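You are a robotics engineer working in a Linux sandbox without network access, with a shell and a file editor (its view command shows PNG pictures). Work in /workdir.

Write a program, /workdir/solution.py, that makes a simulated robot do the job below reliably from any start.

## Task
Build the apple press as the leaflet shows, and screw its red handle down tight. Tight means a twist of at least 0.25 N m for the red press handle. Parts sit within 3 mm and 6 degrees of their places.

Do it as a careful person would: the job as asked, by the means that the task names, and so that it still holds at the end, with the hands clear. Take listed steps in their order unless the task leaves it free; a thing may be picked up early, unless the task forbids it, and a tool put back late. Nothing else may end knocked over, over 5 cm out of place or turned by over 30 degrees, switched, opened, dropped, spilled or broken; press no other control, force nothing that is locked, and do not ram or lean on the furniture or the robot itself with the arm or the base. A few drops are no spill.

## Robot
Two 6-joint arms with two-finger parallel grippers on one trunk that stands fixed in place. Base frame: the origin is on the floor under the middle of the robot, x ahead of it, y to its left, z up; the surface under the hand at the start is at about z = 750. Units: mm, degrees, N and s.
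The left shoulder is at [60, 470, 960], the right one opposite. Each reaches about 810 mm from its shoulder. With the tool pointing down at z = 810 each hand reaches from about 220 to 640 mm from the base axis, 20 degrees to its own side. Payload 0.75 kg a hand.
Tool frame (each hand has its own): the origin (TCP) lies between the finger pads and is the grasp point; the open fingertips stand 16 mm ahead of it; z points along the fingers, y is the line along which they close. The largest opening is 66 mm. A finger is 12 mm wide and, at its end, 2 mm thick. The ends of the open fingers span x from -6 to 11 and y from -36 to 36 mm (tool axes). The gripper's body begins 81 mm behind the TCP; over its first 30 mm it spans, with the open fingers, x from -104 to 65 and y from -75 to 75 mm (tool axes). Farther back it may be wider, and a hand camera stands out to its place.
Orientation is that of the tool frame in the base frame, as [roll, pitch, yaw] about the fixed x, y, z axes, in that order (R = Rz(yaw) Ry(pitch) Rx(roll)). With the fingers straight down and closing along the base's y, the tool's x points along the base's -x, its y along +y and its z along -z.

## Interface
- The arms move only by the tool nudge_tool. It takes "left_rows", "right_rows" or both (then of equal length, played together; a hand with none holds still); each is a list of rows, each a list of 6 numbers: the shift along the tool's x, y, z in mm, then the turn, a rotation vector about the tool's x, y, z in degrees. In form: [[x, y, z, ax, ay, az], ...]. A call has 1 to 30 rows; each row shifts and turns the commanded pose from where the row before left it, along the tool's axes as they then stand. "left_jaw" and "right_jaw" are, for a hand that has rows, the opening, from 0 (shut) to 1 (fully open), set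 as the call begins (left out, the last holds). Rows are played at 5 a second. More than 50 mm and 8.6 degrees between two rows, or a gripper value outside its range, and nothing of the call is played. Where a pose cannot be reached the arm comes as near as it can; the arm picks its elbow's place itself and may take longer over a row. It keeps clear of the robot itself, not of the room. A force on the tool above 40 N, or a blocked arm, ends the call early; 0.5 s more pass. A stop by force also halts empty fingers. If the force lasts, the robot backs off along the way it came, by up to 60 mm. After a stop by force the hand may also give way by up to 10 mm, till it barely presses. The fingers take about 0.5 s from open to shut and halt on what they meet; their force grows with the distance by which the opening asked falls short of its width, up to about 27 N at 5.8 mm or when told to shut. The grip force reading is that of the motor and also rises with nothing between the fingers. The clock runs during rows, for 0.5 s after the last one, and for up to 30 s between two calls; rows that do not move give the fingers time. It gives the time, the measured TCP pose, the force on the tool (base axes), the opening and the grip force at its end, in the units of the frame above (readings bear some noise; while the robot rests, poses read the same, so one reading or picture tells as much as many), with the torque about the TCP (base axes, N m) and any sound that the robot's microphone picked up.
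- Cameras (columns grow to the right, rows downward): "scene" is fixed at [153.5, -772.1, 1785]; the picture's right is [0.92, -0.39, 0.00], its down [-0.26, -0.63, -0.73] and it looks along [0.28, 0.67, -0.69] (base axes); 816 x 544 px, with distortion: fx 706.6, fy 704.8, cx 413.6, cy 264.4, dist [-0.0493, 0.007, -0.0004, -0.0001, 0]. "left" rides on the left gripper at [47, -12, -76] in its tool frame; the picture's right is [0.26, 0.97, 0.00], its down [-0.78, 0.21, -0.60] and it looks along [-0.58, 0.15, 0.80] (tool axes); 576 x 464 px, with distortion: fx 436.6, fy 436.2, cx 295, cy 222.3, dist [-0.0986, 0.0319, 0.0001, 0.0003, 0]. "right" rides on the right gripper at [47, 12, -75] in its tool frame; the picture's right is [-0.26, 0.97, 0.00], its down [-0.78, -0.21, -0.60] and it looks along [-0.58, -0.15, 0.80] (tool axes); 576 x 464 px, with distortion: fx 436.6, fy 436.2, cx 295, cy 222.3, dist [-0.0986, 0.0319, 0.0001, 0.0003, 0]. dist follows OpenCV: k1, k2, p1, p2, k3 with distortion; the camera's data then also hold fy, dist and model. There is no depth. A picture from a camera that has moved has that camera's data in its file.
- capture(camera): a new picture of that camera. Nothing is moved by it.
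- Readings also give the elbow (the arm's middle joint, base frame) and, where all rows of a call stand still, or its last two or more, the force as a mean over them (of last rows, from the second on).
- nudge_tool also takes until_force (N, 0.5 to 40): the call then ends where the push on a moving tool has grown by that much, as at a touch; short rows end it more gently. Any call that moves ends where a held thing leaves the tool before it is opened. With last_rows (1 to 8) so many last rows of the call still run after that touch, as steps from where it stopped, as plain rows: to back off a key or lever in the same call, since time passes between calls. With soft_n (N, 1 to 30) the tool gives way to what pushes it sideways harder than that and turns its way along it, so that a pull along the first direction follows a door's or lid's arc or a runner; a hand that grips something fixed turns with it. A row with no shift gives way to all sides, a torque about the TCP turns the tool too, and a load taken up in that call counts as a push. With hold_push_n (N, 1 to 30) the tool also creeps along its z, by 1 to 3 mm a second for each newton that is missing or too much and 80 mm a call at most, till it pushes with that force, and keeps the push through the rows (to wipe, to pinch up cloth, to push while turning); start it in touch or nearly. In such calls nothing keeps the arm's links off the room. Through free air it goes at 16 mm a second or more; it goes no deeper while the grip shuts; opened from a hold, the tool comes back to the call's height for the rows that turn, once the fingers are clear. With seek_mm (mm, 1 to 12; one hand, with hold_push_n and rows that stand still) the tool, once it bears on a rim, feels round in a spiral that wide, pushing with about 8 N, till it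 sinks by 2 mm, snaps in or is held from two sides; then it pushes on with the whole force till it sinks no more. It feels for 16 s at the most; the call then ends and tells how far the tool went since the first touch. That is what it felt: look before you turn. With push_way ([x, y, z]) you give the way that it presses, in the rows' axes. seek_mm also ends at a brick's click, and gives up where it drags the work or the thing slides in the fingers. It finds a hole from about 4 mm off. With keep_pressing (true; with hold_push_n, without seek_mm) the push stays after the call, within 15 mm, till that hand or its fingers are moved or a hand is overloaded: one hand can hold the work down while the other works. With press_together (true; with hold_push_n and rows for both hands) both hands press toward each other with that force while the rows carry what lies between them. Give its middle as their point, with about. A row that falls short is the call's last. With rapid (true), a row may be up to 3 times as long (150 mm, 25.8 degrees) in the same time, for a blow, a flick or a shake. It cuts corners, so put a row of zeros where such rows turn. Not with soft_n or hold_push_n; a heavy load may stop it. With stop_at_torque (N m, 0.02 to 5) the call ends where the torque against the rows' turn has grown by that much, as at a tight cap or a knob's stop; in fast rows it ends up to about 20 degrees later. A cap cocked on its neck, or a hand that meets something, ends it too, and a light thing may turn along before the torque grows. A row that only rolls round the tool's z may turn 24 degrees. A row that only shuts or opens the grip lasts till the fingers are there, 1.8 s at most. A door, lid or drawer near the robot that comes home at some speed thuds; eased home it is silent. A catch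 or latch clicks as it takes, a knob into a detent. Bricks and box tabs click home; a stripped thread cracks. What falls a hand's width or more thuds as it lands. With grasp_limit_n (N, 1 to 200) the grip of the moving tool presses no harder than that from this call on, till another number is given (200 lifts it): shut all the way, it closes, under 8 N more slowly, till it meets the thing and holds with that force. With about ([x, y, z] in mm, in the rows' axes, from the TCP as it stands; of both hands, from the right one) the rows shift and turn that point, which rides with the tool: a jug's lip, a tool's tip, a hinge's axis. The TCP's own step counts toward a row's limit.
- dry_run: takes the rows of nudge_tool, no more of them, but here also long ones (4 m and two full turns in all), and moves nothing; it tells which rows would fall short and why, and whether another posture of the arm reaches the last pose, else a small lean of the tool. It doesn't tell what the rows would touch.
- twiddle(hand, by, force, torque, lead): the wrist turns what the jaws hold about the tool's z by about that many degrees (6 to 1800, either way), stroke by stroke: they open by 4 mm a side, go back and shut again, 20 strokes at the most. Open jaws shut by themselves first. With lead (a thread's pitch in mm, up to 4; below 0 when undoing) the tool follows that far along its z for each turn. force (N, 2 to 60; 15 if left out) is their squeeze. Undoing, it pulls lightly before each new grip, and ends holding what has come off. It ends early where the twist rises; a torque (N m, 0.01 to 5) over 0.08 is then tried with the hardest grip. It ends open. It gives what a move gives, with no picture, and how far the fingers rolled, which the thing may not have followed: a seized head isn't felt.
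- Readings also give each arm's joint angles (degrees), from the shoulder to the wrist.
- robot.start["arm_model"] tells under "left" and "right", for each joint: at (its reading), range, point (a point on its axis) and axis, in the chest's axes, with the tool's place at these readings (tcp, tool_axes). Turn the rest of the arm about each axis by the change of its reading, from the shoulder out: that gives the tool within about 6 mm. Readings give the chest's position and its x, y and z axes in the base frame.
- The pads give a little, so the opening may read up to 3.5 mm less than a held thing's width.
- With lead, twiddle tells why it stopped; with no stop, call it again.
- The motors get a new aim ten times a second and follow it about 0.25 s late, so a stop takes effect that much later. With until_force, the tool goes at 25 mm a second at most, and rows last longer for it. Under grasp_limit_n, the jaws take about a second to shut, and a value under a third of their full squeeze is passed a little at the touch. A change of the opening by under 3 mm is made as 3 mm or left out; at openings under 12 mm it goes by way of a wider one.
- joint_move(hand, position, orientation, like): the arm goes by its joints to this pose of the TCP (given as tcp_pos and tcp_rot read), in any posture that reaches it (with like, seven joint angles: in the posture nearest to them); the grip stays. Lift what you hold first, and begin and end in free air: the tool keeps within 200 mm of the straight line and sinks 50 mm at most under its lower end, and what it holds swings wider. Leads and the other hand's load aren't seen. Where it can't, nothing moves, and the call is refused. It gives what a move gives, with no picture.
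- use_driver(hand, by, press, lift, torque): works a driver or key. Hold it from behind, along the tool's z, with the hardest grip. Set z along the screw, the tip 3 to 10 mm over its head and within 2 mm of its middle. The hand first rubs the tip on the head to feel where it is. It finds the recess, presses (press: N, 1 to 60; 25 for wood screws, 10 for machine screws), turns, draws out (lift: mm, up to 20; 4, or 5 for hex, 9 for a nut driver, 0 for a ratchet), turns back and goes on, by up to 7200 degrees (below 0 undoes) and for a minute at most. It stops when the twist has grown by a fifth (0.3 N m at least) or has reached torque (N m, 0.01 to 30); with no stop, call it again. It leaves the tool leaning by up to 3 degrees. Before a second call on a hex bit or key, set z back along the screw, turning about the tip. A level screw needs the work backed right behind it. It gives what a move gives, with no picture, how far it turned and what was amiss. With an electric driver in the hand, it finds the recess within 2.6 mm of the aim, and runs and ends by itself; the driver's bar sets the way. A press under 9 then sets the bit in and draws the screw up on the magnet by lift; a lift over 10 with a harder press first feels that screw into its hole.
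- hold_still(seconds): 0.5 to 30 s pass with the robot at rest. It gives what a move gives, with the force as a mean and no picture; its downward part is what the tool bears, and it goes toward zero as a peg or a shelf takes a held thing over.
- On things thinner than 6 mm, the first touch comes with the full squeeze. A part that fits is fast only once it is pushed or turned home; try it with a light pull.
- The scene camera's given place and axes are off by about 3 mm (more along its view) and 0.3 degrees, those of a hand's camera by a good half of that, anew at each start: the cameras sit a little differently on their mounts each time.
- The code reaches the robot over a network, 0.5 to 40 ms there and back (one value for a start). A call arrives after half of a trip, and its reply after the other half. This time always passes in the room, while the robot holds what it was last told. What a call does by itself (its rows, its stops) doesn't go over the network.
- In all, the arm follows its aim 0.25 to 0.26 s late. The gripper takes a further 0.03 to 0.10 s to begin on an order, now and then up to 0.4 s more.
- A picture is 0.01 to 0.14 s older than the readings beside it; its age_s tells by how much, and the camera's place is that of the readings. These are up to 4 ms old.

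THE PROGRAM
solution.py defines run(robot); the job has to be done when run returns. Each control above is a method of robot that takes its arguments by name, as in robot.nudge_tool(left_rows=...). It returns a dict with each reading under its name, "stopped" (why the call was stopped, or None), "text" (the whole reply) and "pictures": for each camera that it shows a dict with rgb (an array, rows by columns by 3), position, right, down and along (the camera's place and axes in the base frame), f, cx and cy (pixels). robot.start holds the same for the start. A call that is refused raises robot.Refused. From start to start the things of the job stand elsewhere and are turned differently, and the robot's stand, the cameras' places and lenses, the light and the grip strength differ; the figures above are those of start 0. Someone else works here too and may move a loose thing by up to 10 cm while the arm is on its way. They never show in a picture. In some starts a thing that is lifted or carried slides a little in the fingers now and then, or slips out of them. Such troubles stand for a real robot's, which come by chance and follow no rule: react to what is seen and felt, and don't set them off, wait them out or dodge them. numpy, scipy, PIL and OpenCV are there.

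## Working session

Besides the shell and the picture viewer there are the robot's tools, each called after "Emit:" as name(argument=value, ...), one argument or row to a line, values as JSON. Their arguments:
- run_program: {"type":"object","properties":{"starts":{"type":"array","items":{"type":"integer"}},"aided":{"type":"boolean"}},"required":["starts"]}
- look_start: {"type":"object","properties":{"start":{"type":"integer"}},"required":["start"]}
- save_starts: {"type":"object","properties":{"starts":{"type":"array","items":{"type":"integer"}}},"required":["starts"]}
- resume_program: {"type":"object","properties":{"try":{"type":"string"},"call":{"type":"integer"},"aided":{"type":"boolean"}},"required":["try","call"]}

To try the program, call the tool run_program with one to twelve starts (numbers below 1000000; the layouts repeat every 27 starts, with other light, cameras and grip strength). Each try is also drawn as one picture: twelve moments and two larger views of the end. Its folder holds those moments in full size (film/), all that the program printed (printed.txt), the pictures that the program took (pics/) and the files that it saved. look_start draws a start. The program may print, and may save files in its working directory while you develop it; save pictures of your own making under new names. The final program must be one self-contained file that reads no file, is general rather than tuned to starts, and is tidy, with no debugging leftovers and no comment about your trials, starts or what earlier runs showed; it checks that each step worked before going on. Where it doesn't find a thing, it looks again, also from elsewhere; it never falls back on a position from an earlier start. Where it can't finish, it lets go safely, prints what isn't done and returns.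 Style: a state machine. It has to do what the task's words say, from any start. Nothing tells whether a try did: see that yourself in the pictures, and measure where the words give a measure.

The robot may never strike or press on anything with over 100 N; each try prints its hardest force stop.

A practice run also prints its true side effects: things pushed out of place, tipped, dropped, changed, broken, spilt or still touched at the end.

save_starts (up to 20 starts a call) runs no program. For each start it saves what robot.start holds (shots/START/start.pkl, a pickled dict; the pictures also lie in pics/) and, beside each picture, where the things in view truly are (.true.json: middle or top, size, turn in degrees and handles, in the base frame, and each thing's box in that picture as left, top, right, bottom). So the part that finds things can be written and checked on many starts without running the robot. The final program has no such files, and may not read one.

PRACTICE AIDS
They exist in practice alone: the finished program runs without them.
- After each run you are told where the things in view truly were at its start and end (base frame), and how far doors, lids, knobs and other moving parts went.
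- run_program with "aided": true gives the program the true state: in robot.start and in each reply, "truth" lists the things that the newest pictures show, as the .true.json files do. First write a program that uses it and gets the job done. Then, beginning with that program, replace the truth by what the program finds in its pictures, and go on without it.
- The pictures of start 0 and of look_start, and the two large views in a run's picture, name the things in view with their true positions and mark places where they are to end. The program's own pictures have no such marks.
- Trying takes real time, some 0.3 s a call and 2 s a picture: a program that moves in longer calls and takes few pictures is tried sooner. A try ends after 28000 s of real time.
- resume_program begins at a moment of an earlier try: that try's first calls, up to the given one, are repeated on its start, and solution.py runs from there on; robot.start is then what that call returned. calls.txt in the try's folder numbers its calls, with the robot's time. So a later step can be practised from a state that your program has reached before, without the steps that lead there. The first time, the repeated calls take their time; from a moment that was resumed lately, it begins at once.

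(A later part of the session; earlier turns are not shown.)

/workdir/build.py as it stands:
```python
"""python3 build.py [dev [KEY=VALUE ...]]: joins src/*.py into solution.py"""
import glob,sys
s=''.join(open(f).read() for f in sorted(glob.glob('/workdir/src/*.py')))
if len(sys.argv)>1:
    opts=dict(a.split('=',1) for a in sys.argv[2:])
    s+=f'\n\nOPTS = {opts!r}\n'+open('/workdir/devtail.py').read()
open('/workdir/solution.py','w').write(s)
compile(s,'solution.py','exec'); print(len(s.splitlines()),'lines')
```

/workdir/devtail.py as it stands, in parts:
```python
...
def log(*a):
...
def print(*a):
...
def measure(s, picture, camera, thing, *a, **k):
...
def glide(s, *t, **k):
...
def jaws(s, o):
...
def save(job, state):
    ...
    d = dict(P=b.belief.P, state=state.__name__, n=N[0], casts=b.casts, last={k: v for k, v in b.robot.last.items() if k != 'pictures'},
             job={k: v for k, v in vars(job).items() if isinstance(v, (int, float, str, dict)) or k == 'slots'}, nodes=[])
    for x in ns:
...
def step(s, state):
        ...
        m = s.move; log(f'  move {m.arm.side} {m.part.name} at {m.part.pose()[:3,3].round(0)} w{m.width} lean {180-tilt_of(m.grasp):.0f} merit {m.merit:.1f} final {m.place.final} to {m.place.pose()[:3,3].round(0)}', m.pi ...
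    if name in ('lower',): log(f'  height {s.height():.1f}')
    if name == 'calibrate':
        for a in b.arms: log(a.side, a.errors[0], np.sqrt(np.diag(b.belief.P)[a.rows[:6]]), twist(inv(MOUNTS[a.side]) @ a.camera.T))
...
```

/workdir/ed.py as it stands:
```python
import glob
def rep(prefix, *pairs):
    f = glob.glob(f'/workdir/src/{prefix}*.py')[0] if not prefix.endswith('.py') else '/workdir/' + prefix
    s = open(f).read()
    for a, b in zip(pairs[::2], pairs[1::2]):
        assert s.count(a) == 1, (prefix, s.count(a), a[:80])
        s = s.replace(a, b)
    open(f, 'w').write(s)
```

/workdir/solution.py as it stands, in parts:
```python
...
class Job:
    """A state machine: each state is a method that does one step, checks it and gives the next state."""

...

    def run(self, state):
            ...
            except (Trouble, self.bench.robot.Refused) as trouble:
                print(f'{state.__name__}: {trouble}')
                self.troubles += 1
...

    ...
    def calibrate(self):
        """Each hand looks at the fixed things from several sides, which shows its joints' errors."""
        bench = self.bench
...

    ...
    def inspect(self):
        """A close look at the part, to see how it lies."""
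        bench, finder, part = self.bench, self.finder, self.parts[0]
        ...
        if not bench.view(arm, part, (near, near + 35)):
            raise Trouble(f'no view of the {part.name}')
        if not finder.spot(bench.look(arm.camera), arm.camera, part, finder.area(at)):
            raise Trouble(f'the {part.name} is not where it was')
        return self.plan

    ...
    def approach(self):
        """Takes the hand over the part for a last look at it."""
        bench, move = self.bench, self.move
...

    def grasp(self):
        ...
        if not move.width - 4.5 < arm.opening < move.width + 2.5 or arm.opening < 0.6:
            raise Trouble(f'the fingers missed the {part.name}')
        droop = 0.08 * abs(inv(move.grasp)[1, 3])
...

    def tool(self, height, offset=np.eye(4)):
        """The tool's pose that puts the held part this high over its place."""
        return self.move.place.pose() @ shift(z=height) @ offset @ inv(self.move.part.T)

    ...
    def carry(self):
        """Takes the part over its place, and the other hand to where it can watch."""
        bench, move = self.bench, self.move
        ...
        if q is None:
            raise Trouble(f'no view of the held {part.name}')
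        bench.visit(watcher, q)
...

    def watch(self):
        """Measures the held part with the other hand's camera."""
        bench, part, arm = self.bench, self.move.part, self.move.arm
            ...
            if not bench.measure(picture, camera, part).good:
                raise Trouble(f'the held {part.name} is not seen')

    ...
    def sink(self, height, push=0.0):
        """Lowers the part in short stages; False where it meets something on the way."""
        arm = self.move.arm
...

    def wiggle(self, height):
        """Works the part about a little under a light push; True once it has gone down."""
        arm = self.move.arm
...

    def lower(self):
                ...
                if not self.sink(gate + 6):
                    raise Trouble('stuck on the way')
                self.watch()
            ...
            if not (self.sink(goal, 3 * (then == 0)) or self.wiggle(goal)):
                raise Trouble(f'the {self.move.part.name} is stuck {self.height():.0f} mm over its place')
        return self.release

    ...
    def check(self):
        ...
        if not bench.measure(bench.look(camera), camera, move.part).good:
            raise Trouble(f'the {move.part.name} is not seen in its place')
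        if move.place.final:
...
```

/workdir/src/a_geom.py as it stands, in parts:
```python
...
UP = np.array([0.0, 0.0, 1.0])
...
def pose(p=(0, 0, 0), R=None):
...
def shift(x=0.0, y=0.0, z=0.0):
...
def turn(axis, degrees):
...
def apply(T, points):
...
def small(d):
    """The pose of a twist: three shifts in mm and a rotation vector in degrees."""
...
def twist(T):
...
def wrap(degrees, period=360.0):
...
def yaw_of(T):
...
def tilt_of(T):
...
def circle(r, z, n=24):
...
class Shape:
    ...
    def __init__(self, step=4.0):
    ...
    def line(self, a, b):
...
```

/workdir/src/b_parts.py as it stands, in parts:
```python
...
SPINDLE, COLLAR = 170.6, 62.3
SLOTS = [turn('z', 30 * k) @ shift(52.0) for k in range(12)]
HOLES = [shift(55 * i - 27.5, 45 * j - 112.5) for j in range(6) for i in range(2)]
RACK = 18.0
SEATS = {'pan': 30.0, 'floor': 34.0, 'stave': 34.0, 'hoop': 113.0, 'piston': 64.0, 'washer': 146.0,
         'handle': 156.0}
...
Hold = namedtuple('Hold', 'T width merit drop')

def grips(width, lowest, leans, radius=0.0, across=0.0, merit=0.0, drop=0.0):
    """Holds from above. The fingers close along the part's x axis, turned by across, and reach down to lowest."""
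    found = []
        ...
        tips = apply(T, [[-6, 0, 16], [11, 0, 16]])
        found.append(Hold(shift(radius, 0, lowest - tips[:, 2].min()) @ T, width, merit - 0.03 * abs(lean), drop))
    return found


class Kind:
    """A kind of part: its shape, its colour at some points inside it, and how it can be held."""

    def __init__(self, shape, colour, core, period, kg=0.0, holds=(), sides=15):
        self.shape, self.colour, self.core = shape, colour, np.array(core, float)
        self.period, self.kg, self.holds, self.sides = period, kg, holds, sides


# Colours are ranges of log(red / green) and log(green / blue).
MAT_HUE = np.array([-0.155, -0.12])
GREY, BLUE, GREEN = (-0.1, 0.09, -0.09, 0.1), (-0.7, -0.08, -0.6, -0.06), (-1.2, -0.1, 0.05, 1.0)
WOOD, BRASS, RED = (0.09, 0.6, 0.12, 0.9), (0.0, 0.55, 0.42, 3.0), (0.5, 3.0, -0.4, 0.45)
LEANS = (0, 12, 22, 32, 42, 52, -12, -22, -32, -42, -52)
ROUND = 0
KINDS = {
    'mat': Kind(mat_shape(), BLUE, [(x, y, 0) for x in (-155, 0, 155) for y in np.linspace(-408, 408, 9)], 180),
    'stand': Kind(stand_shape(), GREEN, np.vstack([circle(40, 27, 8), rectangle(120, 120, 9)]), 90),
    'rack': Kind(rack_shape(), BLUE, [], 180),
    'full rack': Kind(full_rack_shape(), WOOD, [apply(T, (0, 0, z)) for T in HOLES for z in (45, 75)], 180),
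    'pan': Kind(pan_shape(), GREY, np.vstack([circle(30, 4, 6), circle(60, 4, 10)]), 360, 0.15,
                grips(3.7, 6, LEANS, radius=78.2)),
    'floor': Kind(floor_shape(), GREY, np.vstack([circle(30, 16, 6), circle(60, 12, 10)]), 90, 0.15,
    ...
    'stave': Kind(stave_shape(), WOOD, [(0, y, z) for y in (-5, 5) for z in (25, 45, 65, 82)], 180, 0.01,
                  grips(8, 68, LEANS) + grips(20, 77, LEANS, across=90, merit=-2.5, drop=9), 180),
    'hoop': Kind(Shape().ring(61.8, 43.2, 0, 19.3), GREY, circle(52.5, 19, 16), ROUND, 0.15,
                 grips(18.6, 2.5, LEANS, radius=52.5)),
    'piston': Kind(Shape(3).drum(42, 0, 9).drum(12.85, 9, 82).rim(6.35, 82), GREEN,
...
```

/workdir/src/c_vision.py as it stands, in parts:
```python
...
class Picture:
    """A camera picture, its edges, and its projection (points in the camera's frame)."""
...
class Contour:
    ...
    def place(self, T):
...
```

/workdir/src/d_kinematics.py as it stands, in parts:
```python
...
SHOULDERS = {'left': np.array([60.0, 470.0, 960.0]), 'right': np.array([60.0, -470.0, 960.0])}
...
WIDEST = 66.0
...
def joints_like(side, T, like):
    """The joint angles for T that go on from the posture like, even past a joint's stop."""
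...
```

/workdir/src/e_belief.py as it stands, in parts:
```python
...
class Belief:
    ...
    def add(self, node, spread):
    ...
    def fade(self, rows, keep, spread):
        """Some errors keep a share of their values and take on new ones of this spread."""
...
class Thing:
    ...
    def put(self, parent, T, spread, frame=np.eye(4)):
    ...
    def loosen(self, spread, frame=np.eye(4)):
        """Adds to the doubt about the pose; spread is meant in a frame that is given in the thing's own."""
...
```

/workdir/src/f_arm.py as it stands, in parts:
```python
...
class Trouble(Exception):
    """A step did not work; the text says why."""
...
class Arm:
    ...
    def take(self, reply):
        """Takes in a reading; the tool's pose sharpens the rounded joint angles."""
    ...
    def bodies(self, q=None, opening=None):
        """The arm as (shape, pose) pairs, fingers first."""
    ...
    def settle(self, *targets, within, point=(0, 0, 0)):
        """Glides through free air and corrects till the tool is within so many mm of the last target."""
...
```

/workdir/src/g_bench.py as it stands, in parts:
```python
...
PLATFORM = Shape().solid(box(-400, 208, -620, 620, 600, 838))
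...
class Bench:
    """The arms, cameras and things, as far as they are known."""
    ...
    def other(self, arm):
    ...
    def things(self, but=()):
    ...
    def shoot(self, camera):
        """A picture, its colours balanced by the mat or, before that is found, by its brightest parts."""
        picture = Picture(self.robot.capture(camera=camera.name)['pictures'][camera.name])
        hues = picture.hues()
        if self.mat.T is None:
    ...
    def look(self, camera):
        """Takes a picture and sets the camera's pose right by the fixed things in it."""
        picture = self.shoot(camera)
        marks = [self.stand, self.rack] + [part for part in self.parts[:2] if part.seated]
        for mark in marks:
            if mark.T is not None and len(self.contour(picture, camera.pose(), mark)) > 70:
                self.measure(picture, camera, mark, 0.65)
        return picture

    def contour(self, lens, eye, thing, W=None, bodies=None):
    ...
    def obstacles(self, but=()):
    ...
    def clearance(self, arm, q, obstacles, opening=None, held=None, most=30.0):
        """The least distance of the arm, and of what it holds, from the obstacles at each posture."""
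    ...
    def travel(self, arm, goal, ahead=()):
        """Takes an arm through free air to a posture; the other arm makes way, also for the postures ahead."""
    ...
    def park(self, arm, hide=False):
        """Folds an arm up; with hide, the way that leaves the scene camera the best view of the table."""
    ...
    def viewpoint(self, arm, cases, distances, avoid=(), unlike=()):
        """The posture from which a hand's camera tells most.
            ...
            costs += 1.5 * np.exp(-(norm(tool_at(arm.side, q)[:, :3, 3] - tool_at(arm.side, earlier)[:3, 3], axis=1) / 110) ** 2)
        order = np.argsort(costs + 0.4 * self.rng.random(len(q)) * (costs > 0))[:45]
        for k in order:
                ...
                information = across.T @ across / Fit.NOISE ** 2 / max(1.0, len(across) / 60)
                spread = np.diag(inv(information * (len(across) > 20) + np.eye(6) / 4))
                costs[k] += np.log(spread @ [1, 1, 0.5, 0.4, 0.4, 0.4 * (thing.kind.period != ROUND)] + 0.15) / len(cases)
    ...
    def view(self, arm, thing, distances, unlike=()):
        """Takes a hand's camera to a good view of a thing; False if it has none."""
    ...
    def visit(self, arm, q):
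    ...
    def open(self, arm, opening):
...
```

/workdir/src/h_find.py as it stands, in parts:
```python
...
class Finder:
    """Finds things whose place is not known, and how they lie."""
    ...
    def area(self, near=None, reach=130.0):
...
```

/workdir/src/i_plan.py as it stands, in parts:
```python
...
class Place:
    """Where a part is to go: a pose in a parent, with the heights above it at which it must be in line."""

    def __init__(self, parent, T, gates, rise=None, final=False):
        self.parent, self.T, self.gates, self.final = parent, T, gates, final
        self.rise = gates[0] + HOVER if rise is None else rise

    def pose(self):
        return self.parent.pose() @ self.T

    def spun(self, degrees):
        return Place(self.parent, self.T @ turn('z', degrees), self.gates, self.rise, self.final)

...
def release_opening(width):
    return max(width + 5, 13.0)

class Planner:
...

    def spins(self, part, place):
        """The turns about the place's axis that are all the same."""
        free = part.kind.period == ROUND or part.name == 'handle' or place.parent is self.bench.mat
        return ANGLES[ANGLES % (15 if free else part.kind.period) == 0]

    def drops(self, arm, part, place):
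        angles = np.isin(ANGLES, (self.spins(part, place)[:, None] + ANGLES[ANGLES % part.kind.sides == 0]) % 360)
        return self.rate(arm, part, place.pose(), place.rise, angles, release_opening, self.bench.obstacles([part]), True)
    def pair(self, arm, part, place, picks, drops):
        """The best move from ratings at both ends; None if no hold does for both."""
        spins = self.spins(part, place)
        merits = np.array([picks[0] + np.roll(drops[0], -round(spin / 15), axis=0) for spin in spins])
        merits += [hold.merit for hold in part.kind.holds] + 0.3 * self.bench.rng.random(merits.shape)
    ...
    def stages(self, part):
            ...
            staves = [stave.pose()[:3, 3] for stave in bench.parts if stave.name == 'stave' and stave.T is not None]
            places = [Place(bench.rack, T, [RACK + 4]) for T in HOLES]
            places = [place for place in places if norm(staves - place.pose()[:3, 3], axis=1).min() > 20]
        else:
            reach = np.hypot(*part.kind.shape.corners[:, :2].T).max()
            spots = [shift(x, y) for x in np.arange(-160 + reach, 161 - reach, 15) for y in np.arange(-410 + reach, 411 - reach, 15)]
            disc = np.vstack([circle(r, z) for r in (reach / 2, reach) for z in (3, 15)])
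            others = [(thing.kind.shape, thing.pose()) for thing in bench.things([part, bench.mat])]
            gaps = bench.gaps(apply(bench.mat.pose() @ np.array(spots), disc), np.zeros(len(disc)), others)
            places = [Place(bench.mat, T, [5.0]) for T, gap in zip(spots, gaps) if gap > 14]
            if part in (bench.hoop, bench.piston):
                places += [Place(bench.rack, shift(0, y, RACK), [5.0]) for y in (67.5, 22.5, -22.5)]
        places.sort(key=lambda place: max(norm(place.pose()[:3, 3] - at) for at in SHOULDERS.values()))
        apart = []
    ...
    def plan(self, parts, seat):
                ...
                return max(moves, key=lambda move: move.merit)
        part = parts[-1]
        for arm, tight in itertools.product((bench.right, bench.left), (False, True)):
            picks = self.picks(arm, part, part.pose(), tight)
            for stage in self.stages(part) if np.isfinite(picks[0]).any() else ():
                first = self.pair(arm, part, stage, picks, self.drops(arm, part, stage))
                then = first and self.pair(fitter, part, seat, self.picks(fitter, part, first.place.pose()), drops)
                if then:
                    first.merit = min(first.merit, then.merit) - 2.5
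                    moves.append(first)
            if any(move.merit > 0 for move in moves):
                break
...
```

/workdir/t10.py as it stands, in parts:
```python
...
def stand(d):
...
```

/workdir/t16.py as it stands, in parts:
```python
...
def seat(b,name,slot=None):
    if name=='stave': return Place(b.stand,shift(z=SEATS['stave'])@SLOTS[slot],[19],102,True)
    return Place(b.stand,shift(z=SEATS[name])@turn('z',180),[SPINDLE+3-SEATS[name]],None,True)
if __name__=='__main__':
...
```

```bash
cd /workdir; python3 - <<'E'
from ed import rep
rep('b_', '''def grips(width, lowest, leans, radius=0.0, across=0.0, merit=0.0, drop=0.0):
    """Holds from above. The fingers close along the part's x axis, turned by across, and reach down to lowest."""''',
'''def grips(width, lowest, leans, across=0.0, merit=0.0, drop=0.0):
    """Holds from above. The fingers close along the part's x axis, turned by across, and reach down to lowest."""''',
"Hold(shift(radius, 0, lowest - tips[:, 2].min()) @ T", "Hold(shift(z=lowest - tips[:, 2].min()) @ T",
'''    return found


class Kind:''', '''    return found


def wall_grips(r, bore, top, lowest, leans):
    """Holds on a round wall; the inner finger spans a chord of it."""
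    found = []
    flanks = np.linspace([[0, 0, 16], [11, 0, 16]], [[-9, 0, -48], [24, 0, -48]], 64).reshape(-1, 3)
    for hold in grips(r - bore, lowest, leans):
        inside = apply(hold.T, flanks)
        ends = np.percentile(inside[inside[:, 2] < top, 1], (0, 100))
        chord = np.sqrt(bore ** 2 - (np.ptp(ends) / 2) ** 2)
        found.append(hold._replace(T=shift((r + chord) / 2, -ends.mean()) @ hold.T, width=round(r - chord)))
    return found


class Kind:''',
"grips(3.7, 6, LEANS, radius=78.2)", "wall_grips(80, 76.3, 20, 6, LEANS + (62, -62))",
"grips(18.6, 2.5, LEANS, radius=52.5)", "wall_grips(61.8, 43.2, 19.3, 3, LEANS + (62, -62))",
"grips(20, 77, LEANS, across=90, merit=-2.5, drop=9)", "grips(20, 77.5, LEANS, across=90, merit=-2.5, drop=10)")
rep('i_', "return max(width + 5, 13.0)", "return max(width + 4.5, 13.0)",
'''    def __init__(self, parent, T, gates, rise=None, final=False):
        self.parent, self.T, self.gates, self.final = parent, T, gates, final
''', '''    def __init__(self, parent, T, spins, gates, rise=None, final=False):
        self.parent, self.T, self.spins, self.gates, self.final = parent, T, np.array(spins), gates, final
''',
'''"""Where a part is to go: a pose in a parent, with the heights above it at which it must be in line."""''',
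'''"""Where a part is to go: a pose in a parent, the turns about its axis that do as well,
    and the heights above it at which the part must be in line."""''',
"self.T @ turn('z', degrees), self.gates,", "self.T @ turn('z', degrees), [0], self.gates,",
'''    def spins(self, part, place):
        """The turns about the place's axis that are all the same."""
        free = part.kind.period == ROUND or part.name == 'handle' or place.parent is self.bench.mat
        return ANGLES[ANGLES % (15 if free else part.kind.period) == 0]

''', '',
"(self.spins(part, place)[:, None] +", "(place.spins[:, None] +",
"spins = self.spins(part, place)\n", "spins = place.spins\n",
"places = [Place(bench.rack, T, [RACK + 4]) for T in HOLES]", "places = [Place(bench.rack, T, (0, 180), [RACK + 4]) for T in HOLES]",
'''            reach = np.hypot(*part.kind.shape.corners[:, :2].T).max()
            spots = [shift(x, y) for x in np.arange(-160 + reach, 161 - reach, 15) for y in np.arange(-410 + reach, 411 - reach, 15)]
            disc = np.vstack([circle(r, z) for r in (reach / 2, reach) for z in (3, 15)])
            others = [(thing.kind.shape, thing.pose()) for thing in bench.things([part, bench.mat])]
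            gaps = bench.gaps(apply(bench.mat.pose() @ np.array(spots), disc), np.zeros(len(disc)), others)
            places = [Place(bench.mat, T, [5.0]) for T, gap in zip(spots, gaps) if gap > 14]
            if part in (bench.hoop, bench.piston):
                places += [Place(bench.rack, shift(0, y, RACK), [5.0]) for y in (67.5, 22.5, -22.5)]
''', '''            corners = part.kind.shape.corners
            corners = corners[ConvexHull(corners[:, :2]).vertices] * [1, 1, 0] + 6 * UP
            edge = bench.mat.kind.shape.corners.max(axis=0) - 0.6 * corners[:, 1].max() - 15
            spots = np.array([shift(x, y) for x in np.arange(-edge[0], edge[0], 15) for y in np.arange(-edge[1], edge[1], 15)])
            others = [(thing.kind.shape, thing.pose()) for thing in bench.things([part, bench.mat])] + [(PLATFORM, np.eye(4))]
            points = np.vstack([corners, corners * [0.5, 0.5, 1]])
            free = np.array([bench.gaps(apply(bench.mat.pose() @ spots @ turn('z', spin), points), np.zeros(len(points)), others, 13) > 12
                             for spin in (ANGLES if part.kind.period != ROUND else [0])])
            free = np.broadcast_to(free, (len(ANGLES), len(spots))).T
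            places = [Place(bench.mat, T, ANGLES[spins], [5.0]) for T, spins in zip(spots, free) if spins.mean() > 0.45]
            if part in (bench.hoop, bench.piston):
                places += [Place(bench.rack, shift(0, y, RACK), ANGLES, [5.0]) for y in (67.5, 22.5, -22.5)]
''',
'''                first = self.pair(arm, part, stage, picks, self.drops(arm, part, stage))
                then = first and self.pair(fitter, part, seat, self.picks(fitter, part, first.place.pose()), drops)
                if then:
                    first.merit = min(first.merit, then.merit) - 2.5
                    moves.append(first)
''', '''                there = self.drops(arm, part, stage)
                for spins in ([stage.spins] if part is not bench.pan else stage.spins[::2, None]):
                    stage.spins = spins
                    first = self.pair(arm, part, stage, picks, there)
                    then = first and self.pair(fitter, part, seat, self.picks(fitter, part, first.place.pose()), drops)
                    if then:
                        first.merit = min(first.merit, then.merit) - 2.5
                        moves.append(first)
''')
rep('t16.py', "@SLOTS[slot],[19]", "@SLOTS[slot],(0,180),[19]", "@turn('z',180),[SPINDLE", "@turn('z',180),ANGLES[ANGLES%(15 if name=='handle' else KINDS[name].period or 15)==0],[SPINDLE")
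E
python3 - <<'E'
from devv import *
for n in ('pan','hoop'): print([(round(180-tilt_of(h.T)),h.width,h.T[:3,3].round(1).tolist()) for h in KINDS[n].holds[:12]])
E
time (python3 t16.py 15 21 6 > /tmp/o1 & python3 t16.py 11 9 17 > /tmp/o2; wait); cat /tmp/o1 /tmp/o2
```

```text
[(0, 4, [78.0, 5.9, 22.0]), (0, 4, [78.0, -5.9, 22.0]), (12, 4, [78.0, 6.4, 22.9]), (12, 4, [77.9, -4.9, 23.9]), (22, 4, [77.9, 7.8, 23.1]), (22, 4, [77.8, -3.7, 25.0]), (32, 4, [77.9, 8.9, 22.7]), (32, 5, [77.7, -2.6, 25.4]), (42, 4, [77.8, 8.9, 21.9]), (42, 5, [77.6, -2.5, 25.3]), (52, 5, [77.7, 8.0, 20.6]), (52, 6, [77.2, -4.7, 24.5])]
[(0, 19, [52.1, 6.0, 19.0]), (0, 19, [52.1, -6.0, 19.0]), (12, 19, [52.1, 6.1, 19.9]), (12, 20, [52.0, -5.6, 20.9]), (22, 20, [52.0, 7.2, 20.1]), (22, 20, [51.9, -4.3, 22.0]), (32, 20, [51.9, 7.9, 19.7]), (32, 20, [51.6, -3.7, 22.4]), (42, 20, [51.8, 7.7, 18.9]), (42, 21, [51.2, -4.2, 22.3]), (52, 21, [51.5, 6.2, 17.6]), (52, 23, [50.1, -7.0, 21.5])]
15 [583. 131.] L>pa0:3.1 pa52:5.5 fl46:5.9 ste42:2.7 ste42:-1.8 ste42:-0.3 st42:3.3 st42:4.2 R>st0:2.8 st22:5.4 R>st0:4.0 st22:6.5 R>st0:4.0 st22:6.6 R>st0:3.3 st22:6.0 R>st0:3.9 st22:6.5 R>st0:3.0 st22:5.6 R>st0:1.2 ste22:3.7 R>hoe32:1.8 hoe22:6.4 R>pi0:4.6 pi32:7.0 wa22:3.8 ha22:6.3 160
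21 [583. 131.] L>pa0:3.2 pa52:5.6 fl46:5.9 ste42:2.8 ste42:-1.9 ste42:-0.2 st42:3.4 st42:4.1 R>st0:2.9 st22:5.3 R>st0:4.0 st22:6.4 R>st0:4.1 st22:6.6 R>st0:3.3 st22:5.9 R>st0:4.0 st22:6.5 R>st0:3.1 st22:5.4 R>st0:1.2 ste22:3.8 R>hoe32:1.0 hoe22:6.5 R>pi32:4.5 pi32:7.0 wa22:3.8 ha22:6.1 144
6 [533. 181.] pa52:6.3 fl46:6.0 ste22:4.2 st42:2.9 st32:5.0 st12:6.0 st12:7.2 st22:5.7 st32:5.2 st42:4.1 st42:2.9 R>st0:5.7 st0:8.2 R>st12:5.6 st0:8.0 R>st22:4.9 st0:7.3 hoe32:2.3 R>pi0:5.7 pi12:8.1 wa12:4.4 ha12:7.5 48
11 [533.  80.] pa42:1.5 fl46:5.9 ste42:2.7 ste42:-3.4 st52:3.3 st42:2.7 st42:3.6 R>st0:3.3 st22:5.8 R>st0:3.9 st22:6.4 R>st0:4.1 st22:6.6 R>st0:3.5 st22:6.0 R>st0:4.0 st22:6.4 R>st0:3.0 st22:5.6 R>st0:2.0 st22:4.4 R>ho0:3.6 hoe32:6.0 R>pi0:4.6 pi32:7.0 wa22:3.9 ha22:6.2 54
9 [533. 181.] L>pa0:3.8 pa42:6.1 fl46:6.0 ste22:4.3 st42:2.9 st32:5.0 st12:6.0 st12:7.4 st22:5.7 st32:5.2 st42:4.1 st42:2.9 R>st0:5.7 st0:8.0 R>st12:5.5 st0:8.1 R>st12:4.8 st0:7.3 hoe32:2.3 pi52:2.7 wa12:4.4 ha12:7.5 158
17 [533.  80.] L>pa0:3.5 pa52:6.0 fl46:5.9 ste42:2.6 ste42:-3.3 st52:3.2 st42:2.8 st42:3.6 R>st0:3.3 st22:5.9 R>st0:4.0 st22:6.4 R>st0:4.1 st22:6.6 R>st0:3.5 st22:6.0 R>st0:4.0 st22:6.4 R>st0:3.2 st22:5.6 R>st0:2.0 st22:4.5 R>ho12:2.8 hoe32:6.1 R>pi0:4.6 pi32:7.1 wa22:3.9 ha22:4.4 163
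real	6m16.063s
user	12m7.516s
sys	0m5.917s
```

```bash
cd /workdir; python3 - <<'E'
from ed import rep
rep('b_', "flanks = np.linspace([[0, 0, 16], [11, 0, 16]], [[-9, 0, -48], [24, 0, -48]], 64)", "flanks = np.linspace([[-5, 0, 16], [10, 0, 16]], [[-9, 0, -48], [24, 0, -48]], 64)")
s=open('src/i_plan.py').read()
a=s.index("        part = parts[-1]\n"); 
s=s[:a]+'''        for move in self.relays(parts[-1], seat, drops):
            moves.append(move)
            if max(move.merit for move in moves) > 3 - len(moves) / 2:
                break
        if not moves:
            raise Trouble(f'no way to take the {parts[0].name} to its place')
        return max(moves, key=lambda move: move.merit)

    def relays(self, part, seat, drops):
        """Moves that put a part down where the left hand can take it to its seat."""
        fitter = self.bench.left
        for tight, arm in itertools.product((False, True), self.bench.arms[::-1]):
            picks = self.picks(arm, part, part.pose(), tight)
            for stage in self.stages(part) if np.isfinite(picks[0]).any() else ():
                there = self.drops(arm, part, stage)
                for spins in stage.spins[::3, None] if part is self.bench.pan else [stage.spins]:
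                    stage.spins = spins
                    first = self.pair(arm, part, stage, picks, there)
                    then = first and self.pair(fitter, part, seat, self.picks(fitter, part, first.place.pose()), drops)
                    if then:
                        first.merit = min(first.merit, then.merit) - 2.5
                        yield first
'''
open('src/i_plan.py','w').write(s)
rep('g_', '''        picture = Picture(self.robot.capture(camera=camera.name)['pictures'][camera.name])
''', '''        self.take(self.robot.hold_still(seconds=0.5))
        picture = Picture(self.robot.capture(camera=camera.name)['pictures'][camera.name])
''',
'''        marks = [self.stand, self.rack] + [part for part in self.parts[:2] if part.seated]
        for mark in marks:
            if mark.T is not None and len(self.contour(picture, camera.pose(), mark)) > 70:
                self.measure(picture, camera, mark, 0.65)
''', '''        for mark in [part for part in (self.pan, self.floor) if part.seated] + [self.rack, self.stand]:
            if mark.T is not None and len(self.contour(picture, camera.pose(), mark)) > 70:
                fit = self.measure(picture, camera, mark, 0.62)
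                if fit.score > 0.7 and not fit.good and camera.parent:
                    camera.parent.doubt()
                    self.measure(picture, camera, mark, 0.7)
''',
'''        order = np.argsort(costs + 0.4''', '''        known = {thing: inv(self.belief.P[np.ix_(thing.rows, thing.rows)] * (thing.parent in self.arms) + np.eye(6) * 2)
                 for thing, _, _ in cases}
        order = np.argsort(costs + 0.4''',
"(len(across) > 20) + np.eye(6) / 4))", "(len(across) > 20) + known[thing]))")
rep('f_', '''    def pose(self):
        return self.links[5]
''', '''    def doubt(self):
        """Allows for the arm having shifted in its joints."""
        self.belief.fade(self.rows[18:], np.ones(6), np.full(6, 0.3))

    def pose(self):
        return self.links[5]
''')
E
cat > src/j_job.py <<'E'


# ---------------------------------------------------------------- the job

IN_HAND = (1.4, 0.4, 1.6, 0.7, 2.5, 0.7)
SLID = (5.0, 0.5, 6.0, 0.5, 10.0, 0.5)
TRIES = 8


class Job:
    """A state machine: each state is a method that does one step, checks it and gives the next state."""

    def __init__(self, robot):
        self.bench = Bench(robot)
        self.finder, self.planner = Finder(self.bench), Planner(self.bench)
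        self.parts = self.seat = self.move = None
        self.slots, self.troubles, self.tries, self.views = list(SLOTS), 0, 0, []

    def run(self, state):
        while state:
            try:
                state = self.step(state)
            except (Trouble, self.bench.robot.Refused) as trouble:
                print(f'{state.__name__}: {trouble}')
                self.troubles += 1
                self.tries += 1
                state = self.recover if self.tries < TRIES else None

    def step(self, state):
        return state()

    # ------------------------------------------------------------ getting to know the table

    def survey(self):
        bench, finder = self.bench, self.finder
        for arm in bench.arms:
            bench.park(arm, hide=True)
        picture = bench.shoot(bench.scene)
        for thing in [bench.stand, bench.mat, bench.rack] + bench.parts:
            if thing.T is None and thing.name != 'stave':
                finder.spot(picture, bench.scene, thing, finder.area())
        return self.calibrate

    def calibrate(self):
        """Each hand looks at the fixed things from several sides, which shows its joints' errors."""
        bench = self.bench
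        for arm in bench.arms:
            earlier = []
            for mark in (bench.stand, bench.rack) * 2 + (bench.stand,):
                if bench.view(arm, mark, (240, 300, 370), earlier):
                    bench.look(arm.camera)
                    earlier.append(arm.q)
        return self.choose

    # ------------------------------------------------------------ one part after the other

    def choose(self):
        bench = self.bench
        waiting = [part for part in bench.parts if not part.seated]
        if not waiting:
            return None
        name = waiting[0].name
        self.parts, self.move, self.tries = [part for part in waiting if part.name == name], None, 0
        height = SEATS[name]
        if name == 'stave':
            self.slots.sort(key=lambda T: -norm((bench.floor.pose() @ T)[:2, 3] - SHOULDERS['left'][:2]))
            self.seat = Place(bench.floor, self.slots[0], (0, 180), [20], 102, True)
            return self.plan
        gates = [SPINDLE + 4 - height] + [COLLAR + 4 - height] * (name in ('pan', 'floor'))
        spout = turn('z', 180 + wrap(yaw_of(bench.stand.T), 90) - yaw_of(bench.stand.T))
        spins = ANGLES[ANGLES % {'pan': 360, 'floor': 90}.get(name, 15) == 0]
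        self.seat = Place(bench.stand, shift(z=height) @ spout, spins, gates, None, True)
        if name == 'hoop':
            self.seat = Place(bench.floor, shift(z=height - SEATS['floor']), spins, [16], gates[0] + HOVER, True)
        return self.inspect

    def inspect(self):
        """A close look at the part, to see how it lies."""
        bench, finder, part = self.bench, self.finder, self.parts[0]
        at = part.pose()[:3, 3]
        arm = min(bench.arms, key=lambda arm: norm(at - SHOULDERS[arm.side]))
        near = 140 + 1.1 * part.kind.shape.radius
        if not bench.view(arm, part, (near, near + 35)):
            raise Trouble(f'no view of the {part.name}')
        if not finder.spot(bench.look(arm.camera), arm.camera, part, finder.area(at)):
            raise Trouble(f'the {part.name} is not where it was')
        return self.plan

    def plan(self):
        self.move, self.views = self.planner.plan(self.parts, self.seat), []
        return self.approach

    def approach(self):
        """Takes the hand over the part for a last look at it."""
        bench, move = self.bench, self.move
        arm, part = move.arm, move.part
        hover = joints_like(arm.side, part.pose() @ move.grasp @ shift(z=-BACK_OFF), move.pick_posture)
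        wide = bench.clearance(arm, hover[None], bench.obstacles(), WIDEST)[0] > 8
        bench.open(arm, WIDEST if wide else move.opening)
        bench.travel(arm, hover, [move.pick_posture])
        if not bench.measure(bench.look(arm.camera), arm.camera, part).good:
            raise Trouble(f'the {part.name} is not where it was')
        return self.grasp

    def grasp(self):
        bench, move = self.bench, self.move
        arm, part = move.arm, move.part
        tool = part.pose() @ move.grasp
        bench.open(arm, move.opening)
        arm.settle(tool @ shift(z=-BACK_OFF), tool @ shift(z=-22), within=2.5)
        arm.settle(tool, within=1.3)
        arm.jaws(0)
        if not move.width - 4.5 < arm.opening < move.width + 3 or arm.opening < 0.6:
            raise Trouble(f'the fingers missed the {part.name}')
        part.put(arm, inv(move.grasp), self.play(IN_HAND), move.grasp)
        arm.held, move.width = part, arm.opening
        arm.glide(shift(z=LIFT) @ tool, step=7)
        return self.carry

    def play(self, spread):
        """How loosely a part sits in the fingers: the farther off its middle it is held, the more it droops."""
        droop = 0.08 * abs(inv(self.move.grasp)[1, 3]) + 1.0 * (self.move.part.name != 'stave')
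        return np.add(spread, (0, 0, 0, droop, droop / 3, droop / 3))

    def tool(self, height, offset=np.eye(4)):
        """The tool's pose that puts the held part this high over its place."""
        return self.move.place.pose() @ shift(z=height) @ offset @ inv(self.move.part.T)

    def hover(self, height, within):
        self.move.arm.settle(self.tool(height), within=within, point=self.move.part.T[:3, 3])

    def height(self):
        return (inv(self.move.place.pose()) @ self.move.part.pose())[2, 3]

    def holding(self):
        return self.move.arm.opening > max(0.5 * self.move.width, self.move.width - 5)

    def carry(self):
        """Takes the part over its place, and the other hand to where it can watch."""
        bench, move = self.bench, self.move
        arm, part, place = move.arm, move.part, move.place
        heights = (place.rise, place.gates[-1] + 8, move.drop)
        postures = [joints_like(arm.side, self.tool(height), move.place_posture) for height in heights]
        bench.travel(arm, postures[0], postures[1:])
        if not self.holding():
            raise Trouble(f'the {part.name} has left the fingers')
        cases = [(part, place.pose() @ shift(z=height), arm.bodies(q)) for height, q in zip(heights[:2], postures)]
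        cases.append((place.parent, place.parent.pose(), arm.bodies(postures[0])))
        leaving = joints_like(arm.side, self.tool(0) @ shift(z=-BACK_OFF), postures[2])
        watcher = bench.other(arm)
        q = bench.viewpoint(watcher, cases[:2 + (place.parent is not bench.mat)], (200, 250, 310, 380),
                            arm.bodies(postures[2]) + arm.bodies(leaving, WIDEST), self.views)
        if q is None:
            raise Trouble(f'no view of the held {part.name}')
        bench.visit(watcher, q)
        self.views.append(q)
        return self.align

    def watch(self):
        """Measures the held part with the other hand's camera."""
        bench, part, arm = self.bench, self.move.part, self.move.arm
        camera = bench.other(arm).camera
        picture = bench.look(camera)
        if not bench.measure(picture, camera, part).good:
            part.loosen(self.play(SLID), inv(part.T))
            if not bench.measure(picture, camera, part).good:
                raise Trouble(f'the held {part.name} is not seen')

    def align(self):
        self.watch()
        self.hover(self.move.place.rise, 2.0)
        return self.lower

    def sink(self, height, push=0.0):
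        """Lowers the part in short stages; False where it meets something on the way."""
        arm = self.move.arm
        stages = np.linspace(self.height(), height, int(abs(self.height() - height) / 30) + 2)[1:]
        for stage in stages:
            arm.glide(self.tool(stage), step=7, push=push * (stage == height), free=height > self.move.drop)
            if not self.holding():
                raise Trouble(f'the {self.move.part.name} has left the fingers')
            if self.height() > stage + 4:
                return False
        return True

    def wiggle(self, height):
        """Works the part about a little under a light push; True once it has gone down."""
        arm = self.move.arm
        for reach in (1.5, 3.0):
            level = self.height() - 5
            arm.glide(*[self.tool(level, small(np.r_[reach * c, reach * s, 0, reach * s / 2, -reach * c / 2, reach * c * s * 2]))
                        for c, s, _ in circle(1, 0, 8)], free=False)
            if self.height() < level + 2 and self.sink(height, 3):
                return True
        return False

    def lower(self):
        place, drop = self.move.place, self.move.drop
        for gate, then in zip(place.gates, place.gates[1:] + [0]):
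            if gate == place.gates[-1] and place.rise > gate + 40:
                if not self.sink(gate + 6):
                    raise Trouble('stuck on the way')
                self.watch()
            self.hover(gate, 0.9)
            goal = then + 6 if then else drop
            if not (self.sink(goal, 3 * (then == 0)) or self.wiggle(goal)):
                raise Trouble(f'the {self.move.part.name} is stuck {self.height():.0f} mm over its place')
        return self.release

    def release(self):
        move = self.move
        arm, part = move.arm, move.part
        arm.glide(arm.pose(), free=False)
        arm.jaws(release_opening(move.width + 1))
        arm.held = None
        part.put(move.place.parent, move.place.T, (0.8, 0.8, 3, 1.2, 1.2, 2))
        arm.glide(arm.pose() @ shift(z=-BACK_OFF), step=6)
        return self.check

    def check(self):
        bench, move = self.bench, self.move
        camera = bench.other(move.arm).camera
        if not bench.measure(bench.look(camera), camera, move.part).good:
            raise Trouble(f'the {move.part.name} is not seen in its place')
        if move.place.final:
            move.part.seated = True
            self.slots = self.slots[move.part.name == 'stave':]
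            return self.choose
        return self.plan

    # ------------------------------------------------------------ when a step has not worked

    def recover(self):
        move = self.move
        if move and move.arm.held and self.holding():
            if self.height() < move.place.rise - 5 and self.views:
                move.arm.glide(shift(z=move.place.rise - self.height()) @ move.arm.pose(), step=7)
            move.part.loosen(self.play(IN_HAND), inv(move.part.T))
            return self.carry
        return None
E
python3 - <<'E'
from ed import rep
rep('devtail.py', "if name in ('lower',): log(f'  height {s.height():.1f}')", "if name in ('lower',): log(f'  height {s.height():.1f}')\n    if name == 'check': log('  placed', twist(inv(s.move.place.T) @ s.move.part.T).round(1))",
"or k == 'slots'}", "or k in ('slots', 'views')}")
E
python3 build.py dev stop=17; time python3 t16.py 21
```

```text
1850 lines
21 [583. 131.] L>pa0:3.0 pa42:5.5 fl46:6.0 ste42:2.7 ste42:-1.8 ste42:-0.2 st42:3.4 st42:4.2 R>st0:2.8 st22:5.4 R>st0:4.0 st22:6.4 R>st0:4.1 st22:6.5 R>st0:3.5 st22:6.0 R>st0:4.0 st22:6.4 R>st0:3.1 st22:5.5 R>st0:1.3 ste22:3.8 R>hoe32:0.9 ho42:3.2 R>pi22:4.2 pi32:6.6 wa22:3.8 ha22:6.1 36
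real	0m36.808s
user	0m54.408s
sys	0m0.350s
```

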